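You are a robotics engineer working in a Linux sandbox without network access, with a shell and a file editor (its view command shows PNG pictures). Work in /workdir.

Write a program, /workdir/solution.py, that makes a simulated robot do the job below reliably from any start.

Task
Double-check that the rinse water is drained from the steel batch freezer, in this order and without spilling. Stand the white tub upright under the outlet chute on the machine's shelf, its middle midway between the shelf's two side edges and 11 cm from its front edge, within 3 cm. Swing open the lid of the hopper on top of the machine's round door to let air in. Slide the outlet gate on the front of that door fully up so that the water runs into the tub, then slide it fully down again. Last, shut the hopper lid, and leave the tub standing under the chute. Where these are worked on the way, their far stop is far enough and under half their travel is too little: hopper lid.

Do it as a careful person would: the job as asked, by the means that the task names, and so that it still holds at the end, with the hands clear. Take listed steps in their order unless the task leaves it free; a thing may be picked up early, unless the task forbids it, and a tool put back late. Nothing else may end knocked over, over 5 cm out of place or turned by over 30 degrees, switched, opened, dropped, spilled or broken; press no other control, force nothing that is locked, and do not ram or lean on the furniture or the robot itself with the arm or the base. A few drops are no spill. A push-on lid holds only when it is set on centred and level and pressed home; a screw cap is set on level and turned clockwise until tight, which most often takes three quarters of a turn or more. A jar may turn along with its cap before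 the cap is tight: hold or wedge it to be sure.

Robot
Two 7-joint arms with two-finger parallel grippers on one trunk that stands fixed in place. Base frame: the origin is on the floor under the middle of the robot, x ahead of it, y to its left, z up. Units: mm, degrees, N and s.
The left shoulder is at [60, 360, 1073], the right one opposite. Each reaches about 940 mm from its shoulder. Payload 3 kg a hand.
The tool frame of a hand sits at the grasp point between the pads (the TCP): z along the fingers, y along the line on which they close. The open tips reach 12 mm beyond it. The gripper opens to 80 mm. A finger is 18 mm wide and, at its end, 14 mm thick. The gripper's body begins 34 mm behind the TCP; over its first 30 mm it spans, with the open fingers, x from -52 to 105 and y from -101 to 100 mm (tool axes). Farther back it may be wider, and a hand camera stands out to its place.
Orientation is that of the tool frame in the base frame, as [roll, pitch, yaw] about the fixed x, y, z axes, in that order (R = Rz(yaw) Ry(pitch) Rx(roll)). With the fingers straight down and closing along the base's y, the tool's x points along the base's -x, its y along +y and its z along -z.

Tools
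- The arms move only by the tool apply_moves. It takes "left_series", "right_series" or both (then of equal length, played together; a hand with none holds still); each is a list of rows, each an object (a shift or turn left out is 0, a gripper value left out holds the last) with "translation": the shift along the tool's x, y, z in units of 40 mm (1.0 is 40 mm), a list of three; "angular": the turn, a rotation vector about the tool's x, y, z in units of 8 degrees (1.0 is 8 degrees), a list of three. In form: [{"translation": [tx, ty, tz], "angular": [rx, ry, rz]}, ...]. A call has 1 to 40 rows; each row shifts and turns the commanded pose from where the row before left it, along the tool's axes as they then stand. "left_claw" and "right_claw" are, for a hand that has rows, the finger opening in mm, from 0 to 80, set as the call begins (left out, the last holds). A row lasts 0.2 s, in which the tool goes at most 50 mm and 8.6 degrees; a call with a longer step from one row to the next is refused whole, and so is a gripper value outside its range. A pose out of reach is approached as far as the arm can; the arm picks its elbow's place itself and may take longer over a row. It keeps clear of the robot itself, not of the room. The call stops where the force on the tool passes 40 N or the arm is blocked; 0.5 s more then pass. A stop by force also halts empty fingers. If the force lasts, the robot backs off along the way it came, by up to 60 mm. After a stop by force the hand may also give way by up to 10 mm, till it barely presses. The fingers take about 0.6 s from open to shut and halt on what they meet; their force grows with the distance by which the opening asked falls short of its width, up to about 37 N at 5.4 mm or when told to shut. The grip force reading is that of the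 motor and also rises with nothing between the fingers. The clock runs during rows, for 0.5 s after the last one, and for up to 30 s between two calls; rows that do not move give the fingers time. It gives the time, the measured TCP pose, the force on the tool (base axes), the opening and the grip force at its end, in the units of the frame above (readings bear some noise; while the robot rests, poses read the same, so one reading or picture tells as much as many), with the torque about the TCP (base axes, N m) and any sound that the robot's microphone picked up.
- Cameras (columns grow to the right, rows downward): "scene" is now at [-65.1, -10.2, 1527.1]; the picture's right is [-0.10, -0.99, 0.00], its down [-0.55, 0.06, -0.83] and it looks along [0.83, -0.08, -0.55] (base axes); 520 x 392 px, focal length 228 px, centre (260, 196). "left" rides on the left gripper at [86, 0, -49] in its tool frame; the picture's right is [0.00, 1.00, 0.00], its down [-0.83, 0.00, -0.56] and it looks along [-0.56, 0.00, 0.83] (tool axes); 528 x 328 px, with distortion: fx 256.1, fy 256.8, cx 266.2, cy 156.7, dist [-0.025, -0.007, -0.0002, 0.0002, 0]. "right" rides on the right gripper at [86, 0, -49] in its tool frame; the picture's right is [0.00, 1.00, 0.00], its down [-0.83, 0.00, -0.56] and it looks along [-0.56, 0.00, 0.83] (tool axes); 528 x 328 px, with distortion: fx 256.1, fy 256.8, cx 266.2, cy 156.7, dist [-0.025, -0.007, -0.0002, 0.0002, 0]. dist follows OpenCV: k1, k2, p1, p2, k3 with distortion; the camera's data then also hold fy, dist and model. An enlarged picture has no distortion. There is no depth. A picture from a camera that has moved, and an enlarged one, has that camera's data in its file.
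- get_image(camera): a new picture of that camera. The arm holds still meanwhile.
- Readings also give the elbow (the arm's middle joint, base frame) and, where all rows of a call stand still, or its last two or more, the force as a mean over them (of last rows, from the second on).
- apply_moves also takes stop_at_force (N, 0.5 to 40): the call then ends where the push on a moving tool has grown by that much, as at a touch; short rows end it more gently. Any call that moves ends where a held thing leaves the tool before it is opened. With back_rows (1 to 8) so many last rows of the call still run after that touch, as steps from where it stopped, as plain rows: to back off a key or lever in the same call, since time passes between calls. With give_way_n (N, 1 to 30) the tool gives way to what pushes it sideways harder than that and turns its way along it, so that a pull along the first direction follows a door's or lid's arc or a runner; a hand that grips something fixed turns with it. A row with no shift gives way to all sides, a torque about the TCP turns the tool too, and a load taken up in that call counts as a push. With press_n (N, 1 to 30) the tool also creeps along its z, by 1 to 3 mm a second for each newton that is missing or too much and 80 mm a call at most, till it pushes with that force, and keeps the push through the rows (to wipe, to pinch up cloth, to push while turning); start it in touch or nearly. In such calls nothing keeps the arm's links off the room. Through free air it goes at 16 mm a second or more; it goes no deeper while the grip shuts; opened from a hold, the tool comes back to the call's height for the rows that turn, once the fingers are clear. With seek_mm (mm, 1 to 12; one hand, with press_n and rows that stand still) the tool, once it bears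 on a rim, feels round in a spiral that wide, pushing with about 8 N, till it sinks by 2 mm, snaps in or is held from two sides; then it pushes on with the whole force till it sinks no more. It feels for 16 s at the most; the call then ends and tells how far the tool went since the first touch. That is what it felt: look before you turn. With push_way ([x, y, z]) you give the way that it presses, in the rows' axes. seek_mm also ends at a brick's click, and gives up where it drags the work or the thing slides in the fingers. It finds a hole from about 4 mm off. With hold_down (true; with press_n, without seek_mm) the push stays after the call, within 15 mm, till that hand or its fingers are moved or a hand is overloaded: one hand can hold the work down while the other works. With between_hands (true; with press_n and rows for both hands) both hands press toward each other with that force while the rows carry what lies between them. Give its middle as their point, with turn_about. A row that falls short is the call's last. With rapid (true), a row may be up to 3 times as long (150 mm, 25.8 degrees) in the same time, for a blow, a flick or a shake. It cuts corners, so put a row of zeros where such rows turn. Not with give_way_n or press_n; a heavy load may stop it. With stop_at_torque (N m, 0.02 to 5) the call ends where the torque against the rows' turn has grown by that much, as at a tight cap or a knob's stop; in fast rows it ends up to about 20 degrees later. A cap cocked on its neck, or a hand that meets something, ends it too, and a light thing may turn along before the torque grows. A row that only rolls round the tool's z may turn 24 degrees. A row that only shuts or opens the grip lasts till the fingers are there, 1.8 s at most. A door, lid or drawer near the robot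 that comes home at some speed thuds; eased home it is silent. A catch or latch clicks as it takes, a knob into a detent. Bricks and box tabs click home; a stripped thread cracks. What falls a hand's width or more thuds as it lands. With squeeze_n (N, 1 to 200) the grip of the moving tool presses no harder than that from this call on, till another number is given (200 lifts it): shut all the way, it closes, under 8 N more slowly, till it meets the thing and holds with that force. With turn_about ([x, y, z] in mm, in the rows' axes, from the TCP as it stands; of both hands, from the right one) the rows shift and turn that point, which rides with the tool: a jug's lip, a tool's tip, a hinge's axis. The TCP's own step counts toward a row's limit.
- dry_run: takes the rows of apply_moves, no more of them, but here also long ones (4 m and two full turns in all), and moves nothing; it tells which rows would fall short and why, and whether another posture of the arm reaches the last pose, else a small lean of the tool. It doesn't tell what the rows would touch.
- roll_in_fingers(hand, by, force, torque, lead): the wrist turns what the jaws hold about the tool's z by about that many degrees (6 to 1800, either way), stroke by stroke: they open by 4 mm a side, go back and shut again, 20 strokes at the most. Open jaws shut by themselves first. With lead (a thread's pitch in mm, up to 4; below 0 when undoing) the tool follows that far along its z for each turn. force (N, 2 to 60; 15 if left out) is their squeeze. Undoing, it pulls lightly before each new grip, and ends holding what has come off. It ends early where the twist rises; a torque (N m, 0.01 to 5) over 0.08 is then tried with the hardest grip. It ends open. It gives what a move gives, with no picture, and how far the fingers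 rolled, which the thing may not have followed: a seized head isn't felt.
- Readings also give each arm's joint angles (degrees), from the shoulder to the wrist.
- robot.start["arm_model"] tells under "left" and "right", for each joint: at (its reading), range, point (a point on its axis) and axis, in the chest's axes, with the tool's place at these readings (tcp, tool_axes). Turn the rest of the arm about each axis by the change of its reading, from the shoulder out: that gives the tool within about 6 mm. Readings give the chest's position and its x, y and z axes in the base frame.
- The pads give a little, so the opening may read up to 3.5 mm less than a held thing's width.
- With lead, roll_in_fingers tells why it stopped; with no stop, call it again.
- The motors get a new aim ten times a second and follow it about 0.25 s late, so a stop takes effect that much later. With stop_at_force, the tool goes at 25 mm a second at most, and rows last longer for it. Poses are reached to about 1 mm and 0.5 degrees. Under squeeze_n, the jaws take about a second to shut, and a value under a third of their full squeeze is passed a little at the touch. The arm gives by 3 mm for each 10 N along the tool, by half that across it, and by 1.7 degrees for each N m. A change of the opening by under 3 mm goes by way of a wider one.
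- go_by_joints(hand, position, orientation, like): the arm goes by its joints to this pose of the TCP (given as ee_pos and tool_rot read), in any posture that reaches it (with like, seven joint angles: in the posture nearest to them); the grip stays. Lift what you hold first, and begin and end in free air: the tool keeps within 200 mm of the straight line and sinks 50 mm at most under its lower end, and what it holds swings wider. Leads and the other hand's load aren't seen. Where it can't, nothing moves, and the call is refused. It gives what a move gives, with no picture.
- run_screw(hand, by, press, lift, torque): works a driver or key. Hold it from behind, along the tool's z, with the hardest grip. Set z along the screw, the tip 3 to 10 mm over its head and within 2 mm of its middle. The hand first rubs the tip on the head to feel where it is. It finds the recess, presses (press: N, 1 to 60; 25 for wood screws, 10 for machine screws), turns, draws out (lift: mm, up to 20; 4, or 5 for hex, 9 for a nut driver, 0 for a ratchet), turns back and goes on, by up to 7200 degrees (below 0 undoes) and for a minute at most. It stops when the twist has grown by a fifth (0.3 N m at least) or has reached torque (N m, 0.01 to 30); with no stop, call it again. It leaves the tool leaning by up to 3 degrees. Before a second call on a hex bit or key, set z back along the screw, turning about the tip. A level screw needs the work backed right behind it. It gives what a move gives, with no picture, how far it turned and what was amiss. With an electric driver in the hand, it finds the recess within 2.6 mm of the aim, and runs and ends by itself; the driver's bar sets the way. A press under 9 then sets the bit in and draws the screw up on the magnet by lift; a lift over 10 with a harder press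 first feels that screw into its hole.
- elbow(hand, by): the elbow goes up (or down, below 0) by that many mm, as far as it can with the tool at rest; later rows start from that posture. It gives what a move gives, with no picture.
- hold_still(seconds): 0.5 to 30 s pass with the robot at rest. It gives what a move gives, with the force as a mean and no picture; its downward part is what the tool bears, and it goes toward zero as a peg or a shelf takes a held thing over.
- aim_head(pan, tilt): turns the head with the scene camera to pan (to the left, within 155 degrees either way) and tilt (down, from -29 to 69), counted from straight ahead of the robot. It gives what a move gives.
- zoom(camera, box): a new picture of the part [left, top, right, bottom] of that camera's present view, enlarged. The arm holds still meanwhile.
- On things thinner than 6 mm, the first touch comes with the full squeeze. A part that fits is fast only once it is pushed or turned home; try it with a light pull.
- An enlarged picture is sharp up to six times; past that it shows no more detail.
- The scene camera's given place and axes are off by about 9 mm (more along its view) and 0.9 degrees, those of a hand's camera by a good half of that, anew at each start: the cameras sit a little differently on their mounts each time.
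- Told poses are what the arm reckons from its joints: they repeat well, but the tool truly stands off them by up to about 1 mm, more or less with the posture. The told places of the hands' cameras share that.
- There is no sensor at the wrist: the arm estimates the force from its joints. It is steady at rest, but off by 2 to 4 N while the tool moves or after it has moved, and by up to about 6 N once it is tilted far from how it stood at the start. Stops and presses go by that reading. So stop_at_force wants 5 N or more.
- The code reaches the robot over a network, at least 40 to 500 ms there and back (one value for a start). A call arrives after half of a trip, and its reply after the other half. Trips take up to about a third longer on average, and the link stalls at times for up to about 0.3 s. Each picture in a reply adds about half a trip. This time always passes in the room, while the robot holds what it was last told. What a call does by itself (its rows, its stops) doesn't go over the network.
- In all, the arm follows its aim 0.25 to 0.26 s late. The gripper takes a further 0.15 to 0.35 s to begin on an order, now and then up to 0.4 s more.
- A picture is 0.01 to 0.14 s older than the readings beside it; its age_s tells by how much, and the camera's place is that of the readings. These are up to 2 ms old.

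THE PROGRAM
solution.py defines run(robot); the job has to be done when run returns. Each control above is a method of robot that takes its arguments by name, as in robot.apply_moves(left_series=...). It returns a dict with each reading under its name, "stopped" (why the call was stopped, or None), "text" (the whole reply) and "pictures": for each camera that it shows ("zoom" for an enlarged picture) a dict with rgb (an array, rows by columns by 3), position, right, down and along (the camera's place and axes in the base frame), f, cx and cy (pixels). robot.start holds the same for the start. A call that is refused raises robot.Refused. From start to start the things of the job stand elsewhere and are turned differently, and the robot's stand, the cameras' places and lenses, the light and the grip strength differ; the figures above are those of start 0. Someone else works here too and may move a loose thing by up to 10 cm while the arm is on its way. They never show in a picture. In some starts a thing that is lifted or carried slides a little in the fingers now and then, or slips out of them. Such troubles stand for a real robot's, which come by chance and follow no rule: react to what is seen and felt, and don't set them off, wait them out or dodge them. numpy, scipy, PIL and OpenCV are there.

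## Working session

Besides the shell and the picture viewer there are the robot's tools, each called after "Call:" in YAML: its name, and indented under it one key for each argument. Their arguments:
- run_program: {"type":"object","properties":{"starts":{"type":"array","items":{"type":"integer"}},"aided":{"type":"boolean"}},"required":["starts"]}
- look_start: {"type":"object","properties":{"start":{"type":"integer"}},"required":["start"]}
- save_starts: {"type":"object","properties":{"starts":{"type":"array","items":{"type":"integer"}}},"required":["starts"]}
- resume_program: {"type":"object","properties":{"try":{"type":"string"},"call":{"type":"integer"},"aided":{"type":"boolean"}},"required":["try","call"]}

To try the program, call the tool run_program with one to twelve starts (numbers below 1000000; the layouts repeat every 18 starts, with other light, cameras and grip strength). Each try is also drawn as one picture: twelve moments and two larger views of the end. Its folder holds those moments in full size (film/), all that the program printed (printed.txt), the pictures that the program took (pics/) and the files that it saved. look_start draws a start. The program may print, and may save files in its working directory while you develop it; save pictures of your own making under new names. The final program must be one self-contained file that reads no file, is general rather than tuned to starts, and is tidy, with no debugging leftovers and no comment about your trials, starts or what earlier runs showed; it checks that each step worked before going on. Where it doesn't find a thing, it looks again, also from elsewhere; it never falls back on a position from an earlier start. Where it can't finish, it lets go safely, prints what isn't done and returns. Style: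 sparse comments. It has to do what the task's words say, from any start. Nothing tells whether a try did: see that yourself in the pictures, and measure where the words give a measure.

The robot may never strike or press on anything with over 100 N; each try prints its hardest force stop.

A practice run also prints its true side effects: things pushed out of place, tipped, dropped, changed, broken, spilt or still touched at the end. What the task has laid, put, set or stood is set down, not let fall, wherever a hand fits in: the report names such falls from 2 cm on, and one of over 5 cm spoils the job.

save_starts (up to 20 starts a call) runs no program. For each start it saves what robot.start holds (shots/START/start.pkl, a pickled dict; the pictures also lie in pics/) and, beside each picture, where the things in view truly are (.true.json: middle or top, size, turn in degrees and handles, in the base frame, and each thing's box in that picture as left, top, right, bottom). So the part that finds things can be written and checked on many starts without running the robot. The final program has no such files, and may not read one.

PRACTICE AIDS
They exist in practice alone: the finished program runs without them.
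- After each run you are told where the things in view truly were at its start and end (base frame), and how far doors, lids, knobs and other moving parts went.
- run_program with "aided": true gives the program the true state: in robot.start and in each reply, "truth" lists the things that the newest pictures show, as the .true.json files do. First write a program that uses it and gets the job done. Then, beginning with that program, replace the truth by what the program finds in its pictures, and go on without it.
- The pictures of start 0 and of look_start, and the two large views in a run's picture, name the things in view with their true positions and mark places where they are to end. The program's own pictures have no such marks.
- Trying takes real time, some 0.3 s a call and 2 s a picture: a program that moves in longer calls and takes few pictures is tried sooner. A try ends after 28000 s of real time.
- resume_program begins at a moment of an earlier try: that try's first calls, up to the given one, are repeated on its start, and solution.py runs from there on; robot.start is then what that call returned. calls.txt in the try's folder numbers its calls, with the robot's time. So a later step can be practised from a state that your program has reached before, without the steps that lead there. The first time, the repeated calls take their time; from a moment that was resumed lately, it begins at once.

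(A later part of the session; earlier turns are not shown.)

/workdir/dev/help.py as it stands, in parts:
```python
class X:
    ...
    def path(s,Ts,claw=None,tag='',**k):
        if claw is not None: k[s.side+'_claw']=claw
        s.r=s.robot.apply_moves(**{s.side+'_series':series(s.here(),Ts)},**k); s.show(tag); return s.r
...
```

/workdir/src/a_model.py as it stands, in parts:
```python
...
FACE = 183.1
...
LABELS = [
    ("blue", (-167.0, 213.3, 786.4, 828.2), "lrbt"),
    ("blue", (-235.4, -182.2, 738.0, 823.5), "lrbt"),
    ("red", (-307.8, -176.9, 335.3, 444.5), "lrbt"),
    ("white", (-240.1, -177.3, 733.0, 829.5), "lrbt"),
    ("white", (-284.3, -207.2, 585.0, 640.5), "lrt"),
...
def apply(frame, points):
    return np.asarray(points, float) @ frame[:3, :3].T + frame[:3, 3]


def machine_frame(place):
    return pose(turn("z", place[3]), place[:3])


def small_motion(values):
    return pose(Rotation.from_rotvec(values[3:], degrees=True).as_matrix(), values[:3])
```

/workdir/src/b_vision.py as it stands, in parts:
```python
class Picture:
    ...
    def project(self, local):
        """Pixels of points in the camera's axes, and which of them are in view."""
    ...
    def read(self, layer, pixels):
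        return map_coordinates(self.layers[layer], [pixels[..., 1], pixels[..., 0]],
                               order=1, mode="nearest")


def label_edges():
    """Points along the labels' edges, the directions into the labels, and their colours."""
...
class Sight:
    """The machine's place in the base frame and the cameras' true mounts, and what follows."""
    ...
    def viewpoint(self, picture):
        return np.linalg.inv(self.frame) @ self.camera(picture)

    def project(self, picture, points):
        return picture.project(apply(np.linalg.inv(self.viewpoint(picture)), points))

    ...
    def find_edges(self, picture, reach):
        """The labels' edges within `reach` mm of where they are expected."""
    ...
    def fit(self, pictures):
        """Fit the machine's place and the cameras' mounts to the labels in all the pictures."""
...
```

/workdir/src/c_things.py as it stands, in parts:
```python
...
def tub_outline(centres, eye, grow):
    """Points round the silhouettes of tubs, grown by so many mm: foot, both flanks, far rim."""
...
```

Call:
run_program:
  starts: [0,3,10,11,14,7]
  aided: true

```text
start 0: the program ran to its end; ended at 66 s after 61 calls; force stops 0; side effects: none; picture: runs/012_start0/film.png
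truly, at the start (base frame, mm): short white ice cream tub middle [561.0, 83.0, 638.0], turned 39.0 degrees; batch freezer shelf top [589.0, -2.0, 530.0], turned -45.0 degrees; hopper lid middle [641.0, 50.0, 1340.0], turned to -0.0 degrees (shut 0.0, open 102.0); outlet gate middle [635.0, 43.0, 1074.0], slid to -0.0 (shut 0.0, open 62.0); upper left door latch middle [608.0, 189.0, 1229.0], turned to -0.0 degrees (shut 0.0, open 110.0); blue pack of wipes middle [678.0, 391.0, 1439.0], turned -35.0 degrees; model ice cream cone middle [704.0, 264.0, 1450.0], turned -45.0 degrees
truly, at the end (base frame, mm): short white ice cream tub middle [561.0, 83.0, 638.0], turned 39.0 degrees; batch freezer shelf top [589.0, -2.0, 530.0], turned -45.0 degrees; hopper lid middle [641.0, 50.0, 1340.0], turned to -0.0 degrees (shut 0.0, open 102.0); outlet gate middle [635.0, 43.0, 1074.0], slid to -0.0 (shut 0.0, open 62.0); cold key middle [562.0, 279.0, 1300.0], slid to -0.0 (shut 0.0, open 2.0); faster key middle [562.0, 279.0, 1319.0], slid to -0.0 (shut 0.0, open 2.0); green start key middle [562.0, 279.0, 1282.0], slid to -0.0 (shut 0.0, open 2.0); temperature key middle [576.0, 265.0, 1300.0], slid to -0.0 (shut 0.0, open 2.0); slower key middle [576.0, 265.0, 1319.0], slid to -0.0 (shut 0.0, open 2.0); red stop key middle [576.0, 265.0, 1282.0], slid to -0.0 (shut 0.0, open 2.0); upper left door latch middle [608.0, 189.0, 1229.0], turned to -0.0 degrees (shut 0.0, open 110.0); blue pack of wipes middle [678.0, 391.0, 1439.0], turned -35.0 degrees; upper right door latch middle [780.0, 17.0, 1229.0], turned to 0.0 degrees (shut 0.0, open 110.0); model ice cream cone middle [704.0, 264.0, 1450.0], turned -45.0 degrees; barrel door middle [692.0, 94.0, 1098.0], turned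 to 0.0 degrees (shut 0.0, open 100.0)
truly, parts that move: hopper lid turns from 0 (shut) to 102 (open) degrees: -0 at the start, -0 to -0 on the way, -0 at the end; outlet gate slides from 0 (shut) to 62 (open) mm: -0 at the start, -0 to -0 on the way, -0 at the end; upper left door latch turns from 0 (shut) to 110 (open) degrees: -0 at the start, -0 to -0 on the way, -0 at the end; barrel door turns from 0 (shut) to 100 (open) degrees: 0 at the start, 0 to 0 on the way, 0 at the end; cold key slides from 0 (shut) to 2 (open) mm: -0 at the start, -0 to -0 on the way, -0 at the end; faster key slides from 0 (shut) to 2 (open) mm: -0 at the start, -0 to -0 on the way, -0 at the end; green start key slides from 0 (shut) to 2 (open) mm: -0 at the start, -0 to -0 on the way, -0 at the end; temperature key slides from 0 (shut) to 2 (open) mm: -0 at the start, -0 to -0 on the way, -0 at the end
scene [  8.1 -14.6  -1.8   0.8]
0 True [ 0.8 -0.7 -1.8  0.6] 3.9
1 True [ 1.5 -0.8 -1.3  0.2] 2.3
2 True [ 1.7 -0.3 -1.1  0.3] 1.2
3 True [ 1.1 -0.3 -0.7  0.2] 1.1
{'scene': array([-13.2,  -4.4, -11.1,   0.2,   0.1,  -0.3]), 'right': array([-1.3, -1.1, -9. , -0.3,  0.4,  0.2])}
over [-79.9  40.5] [-80.  39.] [ 43.   8.   3. 152.  50.  -1. -49.]
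near [-79.9  40.5] [-81.9  39.5]
hover [-79.9  40.5] None
right [[1, 1, 1], [1, 1, 1], [1, 1, 1], [1, 1, 1]]
left [[0, 0, 0], [0, 0, 0], [0, 0, 0], [0, 0, 0]]

start 3: the program ran to its end; ended at 47 s after 61 calls; force stops 0; side effects: none; picture: runs/012_start3/film.png
truly, at the start (base frame, mm): short white ice cream tub middle [682.0, -30.0, 638.0], turned -20.0 degrees; batch freezer shelf top [695.0, -108.0, 530.0], turned -45.0 degrees; hopper lid middle [748.0, -56.0, 1340.0], turned to -0.0 degrees (shut 0.0, open 102.0); outlet gate middle [741.0, -63.0, 1074.0], slid to -0.0 (shut 0.0, open 62.0); blue pack of wipes middle [783.0, 207.0, 1439.0], turned -35.0 degrees; upper left door latch middle [714.0, 83.0, 1229.0], turned to -0.0 degrees (shut 0.0, open 110.0)
truly, at the end (base frame, mm): short white ice cream tub middle [682.0, -30.0, 638.0], turned -20.0 degrees; batch freezer shelf top [695.0, -108.0, 530.0], turned -45.0 degrees; hopper lid middle [748.0, -56.0, 1340.0], turned to -0.0 degrees (shut 0.0, open 102.0); outlet gate middle [741.0, -63.0, 1074.0], slid to -0.0 (shut 0.0, open 62.0); cold key middle [668.0, 173.0, 1300.0], slid to -0.0 (shut 0.0, open 2.0); faster key middle [668.0, 173.0, 1319.0], slid to -0.0 (shut 0.0, open 2.0); green start key middle [668.0, 173.0, 1282.0], slid to -0.0 (shut 0.0, open 2.0); temperature key middle [682.0, 159.0, 1300.0], slid to -0.0 (shut 0.0, open 2.0); slower key middle [682.0, 159.0, 1319.0], slid to -0.0 (shut 0.0, open 2.0); red stop key middle [682.0, 159.0, 1282.0], slid to -0.0 (shut 0.0, open 2.0); model ice cream cone middle [808.0, 80.0, 1450.0], turned -45.0 degrees; upper left door latch middle [714.0, 83.0, 1229.0], turned to -0.0 degrees (shut 0.0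, open 110.0); upper right door latch middle [886.0, -89.0, 1229.0], turned to 0.0 degrees (shut 0.0, open 110.0); blue pack of wipes middle [783.0, 207.0, 1439.0], turned -35.0 degrees; barrel door middle [798.0, -12.0, 1098.0], turned to 0.0 degrees (shut 0.0, open 100.0)
truly, parts that move: hopper lid turns from 0 (shut) to 102 (open) degrees: -0 at the start, -0 to -0 on the way, -0 at the end; outlet gate slides from 0 (shut) to 62 (open) mm: -0 at the start, -0 to -0 on the way, -0 at the end; upper left door latch turns from 0 (shut) to 110 (open) degrees: -0 at the start, -0 to -0 on the way, -0 at the end; barrel door turns from 0 (shut) to 100 (open) degrees: 0 at the start, 0 to 0 on the way, 0 at the end; cold key slides from 0 (shut) to 2 (open) mm: -0 at the start, -0 to -0 on the way, -0 at the end; faster key slides from 0 (shut) to 2 (open) mm: -0 at the start, -0 to -0 on the way, -0 at the end; green start key slides from 0 (shut) to 2 (open) mm: -0 at the start, -0 to -0 on the way, -0 at the end; temperature key slides from 0 (shut) to 2 (open) mm: -0 at the start, -0 to -0 on the way, -0 at the end
scene [ -7.  -10.3   0.7   0.4]
0 True [ 2.5 -0.7 -0.1  0.5] 4.0
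1 True [ 2.8 -0.5  0.6  0.1] 2.3
2 True [ 2.8 -0.1  0.4  0.2] 1.2
3 True [2.7 0.  0.3 0.1] 1.1
{'scene': array([-9.3, -1.9, 11.8, -0.2,  0.5, -1. ]), 'right': array([ 0.7,  1. , -6.1,  0.2,  0.6, -0. ])}
over [-64.3  46.1] [-64.  45.] [ 30.  12.  -5. 143.  53.   9. -71.]
near [-64.3  46.1] [-65.3  53.1]
hover [-64.3  46.1] [-58.3 112.1]
right [[1, 1, 1], [1, 1, 1], [1, 1, 1], [1, 1, 1]]
left [[0, 0, 0], [0, 0, 0], [0, 0, 0], [0, 0, 0]]

start 10: the program ran to its end; ended at 59 s after 61 calls; force stops 0; side effects: none; picture: runs/012_start10/film.png
truly, at the start (base frame, mm): short white ice cream tub middle [648.0, 48.0, 638.0], turned -163.0 degrees; batch freezer shelf top [660.0, -2.0, 530.0], turned -45.0 degrees; hopper lid middle [712.0, 50.0, 1340.0], turned to -0.0 degrees (shut 0.0, open 102.0); outlet gate middle [705.0, 43.0, 1074.0], slid to -0.0 (shut 0.0, open 62.0); upper left door latch middle [679.0, 189.0, 1229.0], turned to -0.0 degrees (shut 0.0, open 110.0); blue pack of wipes middle [739.0, 322.0, 1439.0], turned -35.0 degrees; model ice cream cone middle [764.0, 194.0, 1450.0], turned -45.0 degrees; lower left door latch middle [679.0, 189.0, 985.0], turned to -0.0 degrees (shut 0.0, open 110.0)
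truly, at the end (base frame, mm): short white ice cream tub middle [691.0, -23.0, 638.0], turned -160.0 degrees; batch freezer shelf top [660.0, -2.0, 530.0], turned -45.0 degrees; hopper lid middle [711.0, 48.0, 1340.0], turned to -0.0 degrees (shut 0.0, open 102.0); outlet gate middle [705.0, 41.0, 1074.0], slid to -0.0 (shut 0.0, open 62.0); cold key middle [632.0, 279.0, 1300.0], slid to -0.0 (shut 0.0, open 2.0); faster key middle [632.0, 279.0, 1319.0], slid to -0.0 (shut 0.0, open 2.0); green start key middle [632.0, 279.0, 1282.0], slid to -0.0 (shut 0.0, open 2.0); temperature key middle [646.0, 265.0, 1300.0], slid to -0.0 (shut 0.0, open 2.0); slower key middle [646.0, 265.0, 1319.0], slid to -0.0 (shut 0.0, open 2.0); red stop key middle [646.0, 265.0, 1282.0], slid to -0.0 (shut 0.0, open 2.0); upper left door latch middle [679.0, 189.0, 1229.0], turned to -0.0 degrees (shut 0.0, open 110.0); blue pack of wipes middle [739.0, 322.0, 1439.0], turned -35.0 degrees; upper right door latch middle [851.0, 17.0, 1229.0], turned to 0.0 degrees (shut 0.0, open 110.0); model ice cream cone middle [764.0, 194.0, 1450.0], turned -45.0 degrees; barrel door middle [762.0, 92.0, 1098.0], turned to 0.7 degrees (shut 0.0, open 100.0); lower left door latch middle [679.0, 189.0, 985.0], turned to -0.0 degrees (shut 0.0, open 110.0)
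truly, parts that move: hopper lid turns from 0 (shut) to 102 (open) degrees: -0 at the start, -0 to -0 on the way, -0 at the end; outlet gate slides from 0 (shut) to 62 (open) mm: -0 at the start, -0 to -0 on the way, -0 at the end; upper left door latch turns from 0 (shut) to 110 (open) degrees: -0 at the start, -0 to -0 on the way, -0 at the end; lower left door latch turns from 0 (shut) to 110 (open) degrees: -0 at the start, -0 to -0 on the way, -0 at the end; barrel door turns from 0 (shut) to 100 (open) degrees: 0 at the start, 0 to 0.7 on the way, 0.7 at the end; cold key slides from 0 (shut) to 2 (open) mm: -0 at the start, -0 to -0 on the way, -0 at the end; faster key slides from 0 (shut) to 2 (open) mm: -0 at the start, -0 to -0 on the way, -0 at the end; green start key slides from 0 (shut) to 2 (open) mm: -0 at the start, -0 to -0 on the way, -0 at the end
scene [ -8.3 -15.3   0.5   0.7]
0 True [ -7.7 -13.1   3.6   0.4] 3.9
1 True [-2.  -4.5  6.5  0.2] 2.3
2 True [-1.2  0.1  3.   0.4] 1.2
3 True [-0.9  0.3  2.5  0.4] 1.1
{'scene': array([-9.8,  1.5,  7.9, -0.6,  0.1, -0.6]), 'right': array([-1.5, -1.9, 15.1, -0.3,  0.3,  0.2])}
over [-43.8  27. ] [-46.  27.] [ 38.  14.   0. 143.  40.   5. -46.]
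near [36.8  7.2] [37.8 18.2]
hover [36.8  7.2] None
right [[1, 0, 0], [1, 0, 0], [1, 0, 0], [1, 0, 0]]
left [[0, 0, 0], [0, 0, 0], [0, 0, 0], [0, 0, 0]]

start 11: the program ran to its end; ended at 49 s after 61 calls; force stops 0; side effects: none; picture: runs/012_start11/film.png
truly, at the start (base frame, mm): short white ice cream tub middle [669.0, -48.0, 638.0], turned 115.0 degrees; hopper lid middle [689.0, -68.0, 1340.0], turned to -0.0 degrees (shut 0.0, open 102.0); outlet gate middle [679.0, -68.0, 1074.0], slid to -0.0 (shut 0.0, open 62.0); upper right door latch middle [763.0, -190.0, 1229.0], turned to 0.0 degrees (shut 0.0, open 110.0); upper left door latch middle [763.0, 54.0, 1229.0], turned to -0.0 degrees (shut 0.0, open 110.0); barrel door middle [756.0, -73.0, 1098.0], turned to 0.0 degrees (shut 0.0, open 100.0); lower right door latch middle [763.0, -190.0, 985.0], turned to 0.0 degrees (shut 0.0, open 110.0); blue pack of wipes middle [900.0, 97.0, 1439.0], turned -80.0 degrees
truly, at the end (base frame, mm): short white ice cream tub middle [612.0, -38.0, 638.0], turned 116.0 degrees; hopper lid middle [689.0, -68.0, 1340.0], turned to -0.0 degrees (shut 0.0, open 102.0); outlet gate middle [679.0, -68.0, 1074.0], slid to -0.0 (shut 0.0, open 62.0); cold key middle [795.0, 151.0, 1300.0], slid to -0.0 (shut 0.0, open 2.0); faster key middle [795.0, 151.0, 1319.0], slid to -0.0 (shut 0.0, open 2.0); green start key middle [795.0, 151.0, 1282.0], slid to -0.0 (shut 0.0, open 2.0); temperature key middle [795.0, 131.0, 1300.0], slid to -0.0 (shut 0.0, open 2.0); slower key middle [795.0, 131.0, 1319.0], slid to -0.0 (shut 0.0, open 2.0); red stop key middle [795.0, 131.0, 1282.0], slid to -0.0 (shut 0.0, open 2.0); model ice cream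 cone middle [828.0, -11.0, 1450.0], turned -90.0 degrees; upper left door latch middle [763.0, 54.0, 1229.0], turned to -0.0 degrees (shut 0.0, open 110.0); upper right door latch middle [763.0, -190.0, 1229.0], turned to 0.0 degrees (shut 0.0, open 110.0); barrel door middle [756.0, -73.0, 1098.0], turned to 0.0 degrees (shut 0.0, open 100.0); blue pack of wipes middle [900.0, 97.0, 1439.0], turned -80.0 degrees
truly, parts that move: hopper lid turns from 0 (shut) to 102 (open) degrees: -0 at the start, -0 to -0 on the way, -0 at the end; outlet gate slides from 0 (shut) to 62 (open) mm: -0 at the start, -0 to -0 on the way, -0 at the end; upper right door latch turns from 0 (shut) to 110 (open) degrees: 0 at the start, 0 to 0 on the way, 0 at the end; upper left door latch turns from 0 (shut) to 110 (open) degrees: -0 at the start, -0 to -0 on the way, -0 at the end; barrel door turns from 0 (shut) to 100 (open) degrees: 0 at the start, 0 to 0 on the way, 0 at the end; lower right door latch turns from 0 (shut) to 110 (open) degrees: 0 at the start, 0 to 0 on the way, 0 at the end; cold key slides from 0 (shut) to 2 (open) mm: -0 at the start, -0 to -0 on the way, -0 at the end; faster key slides from 0 (shut) to 2 (open) mm: -0 at the start, -0 to -0 on the way, -0 at the end
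scene [  9.1 -22.1  -1.4   1.4]
0 True [-4.   3.2 -0.2 -0.1] 4.2
1 True [ 1.6 -0.3  0.5  0. ] 2.3
2 True [ 1.3 -0.2 -0.4  0.2] 1.3
3 True [ 1.6 -0.2 -0.7  0.2] 1.2
{'scene': array([ 0.6, -1.2, -8.1, -0.1, -0.1,  0.9]), 'right': array([-2.7, -4.1,  5.2,  0.1,  0.1, -0.5])}
over [-20.  54.] [-22.  53.] [ -0.  19.  41. 136. -65.  27.  96.]
near [-20.  54.] [-24.  44.]
hover [-30.  -3.] None
right [[1, 1, 1], [1, 1, 1], [1, 1, 1], [1, 1, 1]]
left [[0, 0, 0], [0, 0, 0], [0, 0, 0], [0, 0, 0]]

start 14: the program ran to its end; ended at 57 s after 61 calls; force stops 0; side effects: none; picture: runs/012_start14/film.png
truly, at the start (base frame, mm): short white ice cream tub middle [651.0, 11.0, 638.0], turned 107.0 degrees; hopper lid middle [651.0, -40.0, 1340.0], turned to -0.0 degrees (shut 0.0, open 102.0); outlet gate middle [645.0, -34.0, 1074.0], slid to -0.0 (shut 0.0, open 62.0); upper right door latch middle [618.0, -179.0, 1229.0], turned to 0.0 degrees (shut 0.0, open 110.0)
truly, at the end (base frame, mm): short white ice cream tub middle [651.0, 11.0, 638.0], turned 107.0 degrees; hopper lid middle [651.0, -40.0, 1340.0], turned to -0.0 degrees (shut 0.0, open 102.0); outlet gate middle [645.0, -34.0, 1074.0], slid to -0.0 (shut 0.0, open 62.0); upper right door latch middle [618.0, -179.0, 1229.0], turned to 0.0 degrees (shut 0.0, open 110.0); upper left door latch middle [790.0, -7.0, 1229.0], turned to -0.0 degrees (shut 0.0, open 110.0); slower key middle [866.0, 25.0, 1319.0], slid to -0.0 (shut 0.0, open 2.0); temperature key middle [866.0, 25.0, 1300.0], slid to -0.0 (shut 0.0, open 2.0); red stop key middle [866.0, 25.0, 1282.0], slid to -0.0 (shut 0.0, open 2.0); faster key middle [880.0, 39.0, 1319.0], slid to -0.0 (shut 0.0, open 2.0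); cold key middle [880.0, 39.0, 1300.0], slid to -0.0 (shut 0.0, open 2.0); green start key middle [880.0, 39.0, 1282.0], slid to -0.0 (shut 0.0, open 2.0); model ice cream cone middle [857.0, -95.0, 1450.0], turned -135.0 degrees; barrel door middle [695.0, -91.0, 1098.0], turned to 0.0 degrees (shut 0.0, open 100.0)
truly, parts that move: hopper lid turns from 0 (shut) to 102 (open) degrees: -0 at the start, -0 to -0 on the way, -0 at the end; outlet gate slides from 0 (shut) to 62 (open) mm: -0 at the start, -0 to -0 on the way, -0 at the end; upper right door latch turns from 0 (shut) to 110 (open) degrees: 0 at the start, 0 to 0 on the way, 0 at the end; barrel door turns from 0 (shut) to 100 (open) degrees: 0 at the start, 0 to 0 on the way, 0 at the end; upper left door latch turns from 0 (shut) to 110 (open) degrees: -0 at the start, -0 to -0 on the way, -0 at the end; slower key slides from 0 (shut) to 2 (open) mm: -0 at the start, -0 to -0 on the way, -0 at the end; temperature key slides from 0 (shut) to 2 (open) mm: -0 at the start, -0 to -0 on the way, -0 at the end; faster key slides from 0 (shut) to 2 (open) mm: -0 at the start, -0 to -0 on the way, -0 at the end
scene [-19.7  10.4  -2.7   0.3]
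0 True [-11.1  -5.5   0.9  -0.5] 4.2
1 True [-3.7 -1.   2.2 -0.2] 2.3
2 True [-1.5 -1.4  0.1  0. ] 1.2
3 True [-1.4 -1.1  0.1 -0. ] 1.1
{'scene': array([-3.5, -5.2,  9.4,  1.3, -0.6, -0.4]), 'left': array([ 2.4,  1.1,  6.5,  0. ,  0.7, -0.1])}
over [-36.1  37.6] [-35.  34.] [ 13.  12.  13. 146.  44.   6. -62.]
near [-36.1  37.6] [-36.1  39.6]
hover [-36.1  37.6] None
left [[1, 1, 1], [1, 1, 1], [1, 1, 1], [1, 1, 1]]
right [[0, 0, 0], [0, 0, 0], [0, 0, 0], [0, 0, 0]]

start 7: the program ran to its end; ended at 59 s after 61 calls; force stops 0; side effects: none; picture: runs/012_start7/film.png
truly, at the start (base frame, mm): short white ice cream tub middle [651.0, -59.0, 638.0], turned 116.0 degrees; hopper lid middle [677.0, -56.0, 1340.0], turned to -0.0 degrees (shut 0.0, open 102.0); outlet gate middle [670.0, -63.0, 1074.0], slid to -0.0 (shut 0.0, open 62.0); cold key middle [597.0, 173.0, 1300.0], slid to -0.0 (shut 0.0, open 2.0); faster key middle [597.0, 173.0, 1319.0], slid to -0.0 (shut 0.0, open 2.0); green start key middle [597.0, 173.0, 1282.0], slid to -0.0 (shut 0.0, open 2.0); slower key middle [611.0, 159.0, 1319.0], slid to -0.0 (shut 0.0, open 2.0); blue pack of wipes middle [694.0, 266.0, 1439.0], turned -35.0 degrees; upper left door latch middle [643.0, 83.0, 1229.0], turned to -0.0 degrees (shut 0.0, open 110.0); upper right door latch middle [815.0, -89.0, 1229.0], turned to 0.0 degrees (shut 0.0, open 110.0); model ice cream cone middle [720.0, 139.0, 1450.0], turned -45.0 degrees; barrel door middle [728.0, -12.0, 1098.0], turned to 0.0 degrees (shut 0.0, open 100.0)
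truly, at the end (base frame, mm): short white ice cream tub middle [651.0, -59.0, 638.0], turned 116.0 degrees; hopper lid middle [677.0, -56.0, 1340.0], turned to -0.0 degrees (shut 0.0, open 102.0); outlet gate middle [670.0, -63.0, 1074.0], slid to -0.0 (shut 0.0, open 62.0); cold key middle [597.0, 173.0, 1300.0], slid to -0.0 (shut 0.0, open 2.0); faster key middle [597.0, 173.0, 1319.0], slid to -0.0 (shut 0.0, open 2.0); green start key middle [597.0, 173.0, 1282.0], slid to -0.0 (shut 0.0, open 2.0); temperature key middle [611.0, 159.0, 1300.0], slid to -0.0 (shut 0.0, open 2.0); slower key middle [611.0, 159.0, 1319.0], slid to -0.0 (shut 0.0, open 2.0); red stop key middle [611.0, 159.0, 1282.0], slid to -0.0 (shut 0.0, open 2.0); blue pack of wipes middle [694.0, 266.0, 1439.0], turned -35.0 degrees; upper left door latch middle [643.0, 83.0, 1229.0], turned to -0.0 degrees (shut 0.0, open 110.0); upper right door latch middle [815.0, -89.0, 1229.0], turned to 0.0 degrees (shut 0.0, open 110.0); model ice cream cone middle [720.0, 139.0, 1450.0], turned -45.0 degrees; barrel door middle [728.0, -12.0, 1098.0], turned to 0.0 degrees (shut 0.0, open 100.0)
truly, parts that move: hopper lid turns from 0 (shut) to 102 (open) degrees: -0 at the start, -0 to -0 on the way, -0 at the end; outlet gate slides from 0 (shut) to 62 (open) mm: -0 at the start, -0 to -0 on the way, -0 at the end; cold key slides from 0 (shut) to 2 (open) mm: -0 at the start, -0 to -0 on the way, -0 at the end; faster key slides from 0 (shut) to 2 (open) mm: -0 at the start, -0 to -0 on the way, -0 at the end; green start key slides from 0 (shut) to 2 (open) mm: -0 at the start, -0 to -0 on the way, -0 at the end; slower key slides from 0 (shut) to 2 (open) mm: -0 at the start, -0 to -0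 on the way, -0 at the end; upper left door latch turns from 0 (shut) to 110 (open) degrees: -0 at the start, -0 to -0 on the way, -0 at the end; upper right door latch turns from 0 (shut) to 110 (open) degrees: 0 at the start, 0 to 0 on the way, 0 at the end
scene [-32.7  -4.4   1.2   0.5]
0 True [-10.8  -2.3   1.    0.9] 3.9
1 True [ 0.8 -2.6  2.5  0.4] 2.2
2 True [ 0.9 -1.5  1.7  0.4] 1.2
3 True [ 1.1 -1.2  1.3  0.4] 1.1
{'scene': array([-11.6,  -9.1,  30.8,   0.5,   0.3,  -0.3]), 'right': array([-3. , -3. ,  1.7,  0.3, -0. ,  0.1])}
over [-15.6  53.9] [-16.  53.] [ 44.   5. -12. 153.  69.   6. -81.]
near [-15.6  53.9] [-17.6  51.9]
hover [-15.6  53.9] [ -7.6 134.9]
right [[1, 1, 1], [1, 1, 1], [1, 1, 1], [1, 1, 1]]
left [[0, 0, 0], [0, 0, 0], [0, 0, 0], [0, 0, 0]]
```

```bash
cd /workdir && cat > dev/v1.py <<'E'
import sys,pickle; sys.path.insert(0,'dev')
exec(open('src/a_model.py').read()+open('src/b_vision.py').read()+open('src/c_things.py').read())
np.set_printoptions(precision=1,suppress=True,linewidth=160)
def load(d):
    tp,log=pickle.load(open(d+'/log.pkl','rb')); S=Sight(); P=[(t,Picture(c,x),x,tr) for t,c,x,tr in log]
    cal=[p for t,p,_,_ in P if t in('start','view')]; S.place=tp.copy(); S.fit(cal); return S,tp,P
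def ttub(S,tr): return apply(np.linalg.inv(S.frame),[t for t in tr if 'white ice' in t['name']][0]['centre'])[:2]
if __name__=='__main__':
    rows=[]
    for d in sys.argv[1:]:
        S,tp,P=load(d); row=[]
        for t,p,x,tr in P:
            if t in('over','near','hover'):
                im=cv2.cvtColor(x['rgb'],cv2.COLOR_RGB2BGR).copy(); c=ttub(S,tr)
                px,seen=S.project(p,tub_outline(c[None],S.viewpoint(p)[:3,3],0)[0])
                for (u,v),s in zip(px,seen): cv2.circle(im,(int(round(u)),int(round(v))),1,(0,0,255) if s else (255,0,0),-1)
                row.append(im)
        rows.append(np.hstack(row))
    cv2.imwrite('dev/a.png',np.vstack(rows))
E
python3 dev/v1.py runs/012_start{0,3,10,11}
```

```text
(no output)
```

View /workdir/dev/a.png

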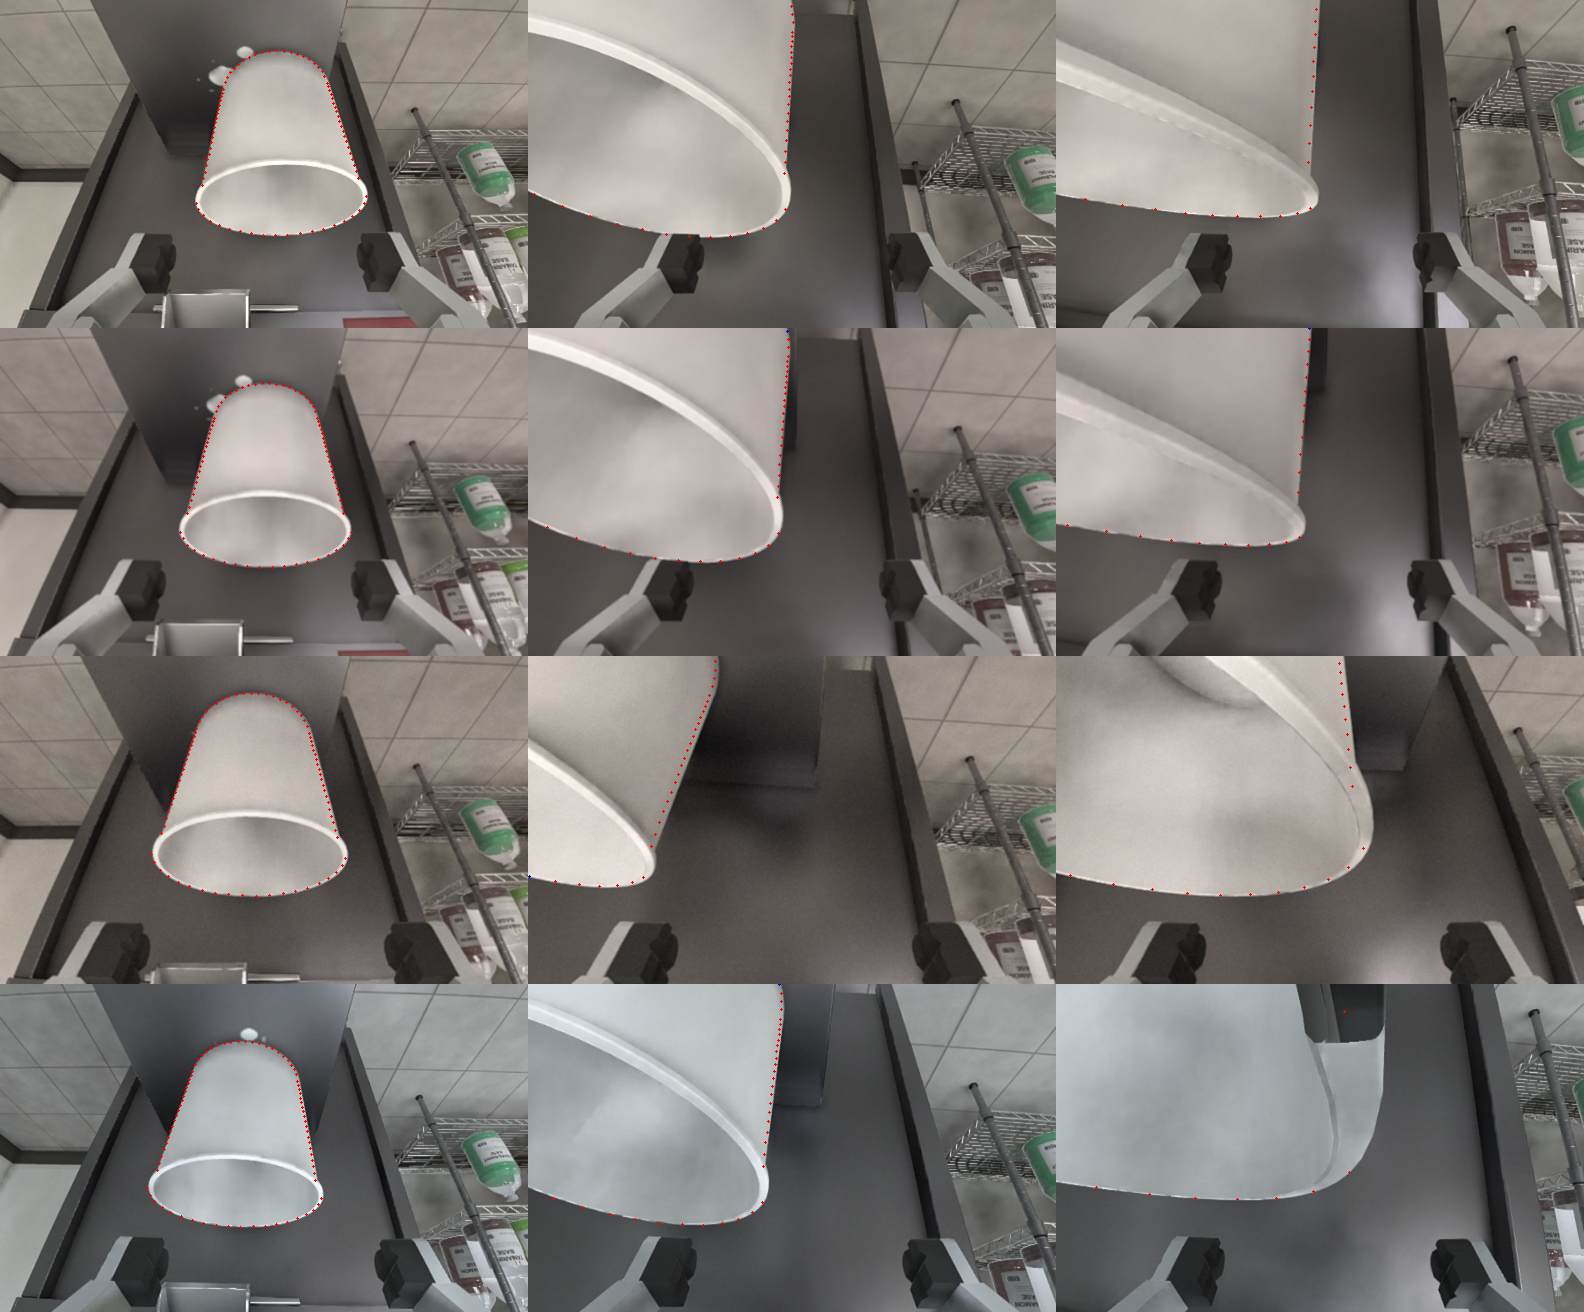

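```bash
cd /workdir && cat > dev/v2.py <<'E'
import sys; sys.argv=sys.argv[:1]+sys.argv[1:]
exec(open('dev/v1.py').read().split("if __name__")[0])
D=[load(d) for d in sys.argv[1:]]
pts,inw,col=label_edges()
# which label / side each point belongs to
ids=[]
for li,(colour,(l,r,b,t),sides) in enumerate(LABELS):
    for s in sides:
        n=int(((t-b) if s in'lr' else (r-l))/8); ids+= [(li,'lrbt'.index(s))]*n
ids=np.array(ids); assert len(ids)==len(pts)
key={tuple(np.round(p,3))+tuple(i):k for k,(p,i) in enumerate(zip(pts,inw))}
from scipy.spatial import cKDTree
tree=cKDTree(pts)
obs=[]
for si,(S,tp,P) in enumerate(D):
    for t,p,x,tr in P:
        if t in('view','hub'):
            a,px,n=S.find_edges(p,3); obs.append((si,p,tree.query(a)[1],px,n))
nL=len(LABELS); nS=len(D)
def f(v):
    e=v[:nL*4].reshape(nL,4); y=v[nL*4:nL*5]; m=v[nL*5:nL*5+nS*6].reshape(nS,6); pl=v[nL*5+nS*6:nL*5+nS*9].reshape(nS,3); own=v[nL*5+nS*9:].reshape(-1,6)
    Q=pts+np.abs(inw)*e[ids[:,0],ids[:,1]][:,None]; Q[:,1]+=y[ids[:,0]]
    out=[]
    for (si,p,k,px,n),o in zip(obs,own):
        F=machine_frame(D[si][1]+np.r_[pl[si],0]); q=p.project(apply(np.linalg.inv(p.told@small_motion(m[si]+o))@F,Q[k]))[0]
        r=((q-px)*n).sum(1); out.append(np.sign(r)*np.sqrt(np.log1p((r/.6)**2)))
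    return np.concatenate(out+[e.ravel()/5,y/5,(m/[3,3,5,.4,.4,.4]).ravel(),pl.ravel()/.5,(own/[.4,.4,.4,.05,.05,.05]).ravel()])
v=np.zeros(nL*5+nS*9+len(obs)*6)
for si,(S,_,_) in enumerate(D): v[nL*5+si*6:nL*5+si*6+6]=[m for k,m in S.mounts.items() if k!='scene'][0]
print((f(v)**2).sum()); s=least_squares(f,v,max_nfev=25); v=s.x; print((s.fun**2).sum(),len(s.fun))
np.set_printoptions(precision=2)
for li,(c,b,sd) in enumerate(LABELS): print(c,np.add(b,v[li*4:li*4+4]),FACE+v[nL*4+li], [int(sum((ids[k][:,0]==li).__and__(ids[k][:,1]==j).sum() for _,_,k,_,_ in obs)) for j in range(4)])
print(v[nL*5:nL*5+nS*6].reshape(nS,6)); print(v[nL*5+nS*6:nL*5+nS*9].reshape(nS,3))
E
time python3 dev/v2.py runs/012_start{0,3,10,11,14,7}
python3 - <<'E'
import pickle,cv2,numpy as np
ims=[]
for s in (0,11,14):
    tp,log=pickle.load(open(f'/workdir/runs/012_start{s}/log.pkl','rb'))
    ims.append([cv2.resize(cv2.cvtColor(x['rgb'],cv2.COLOR_RGB2BGR),(396,246),interpolation=cv2.INTER_AREA) for t,c,x,tr in log if t in('view','ztub','zlid','hub')])
    ims[-1].append(np.zeros_like(ims[-1][0]))
cv2.imwrite('/workdir/dev/a.png',np.vstack([np.hstack(r[k:k+4]) for r in ims for k in (0,4)]))
E
```

```text
4484.42378272793
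823.8691304888733 5393
blue [-171.97  214.51  787.92  829.83] 184.84366721883382 [14, 90, 561, 737]
blue [-234.48 -181.72  739.12  824.38] 181.82339801434588 [216, 244, 180, 108]
red [-307.96 -177.38  336.13  444.81] 184.35247031694945 [211, 202, 192, 288]
white [-239.57 -176.51  733.93  830.7 ] 181.93013080742367 [259, 292, 210, 126]
white [-284.94 -207.56  585.    640.86] 184.86160942271312 [128, 152, 0, 266]
white [-295.99 -197.5   447.    585.  ] 184.69973788187414 [304, 349, 0, 0]
[[  0.05   0.18 -10.68  -0.28   0.17   0.25]
 [  2.17   1.76  -8.17   0.19   0.45  -0.01]
 [ -0.97  -2.93  16.07  -0.32   0.01   0.17]
 [ -2.07  -2.89   2.95   0.12  -0.09  -0.45]
 [  3.68   2.08   5.4    0.02   0.63  -0.14]
 [ -1.4   -3.23   1.54   0.24  -0.3    0.17]]
[[-0.14 -0.13 -0.42]
 [ 0.63 -0.15  0.24]
 [-0.71  0.99  0.49]
 [-0.03  0.37 -0.33]
 [-0.72 -0.34 -0.07]
 [ 0.17 -0.19  0.19]]
real	0m27.827s
user	0m39.245s
sys	0m0.323s
```

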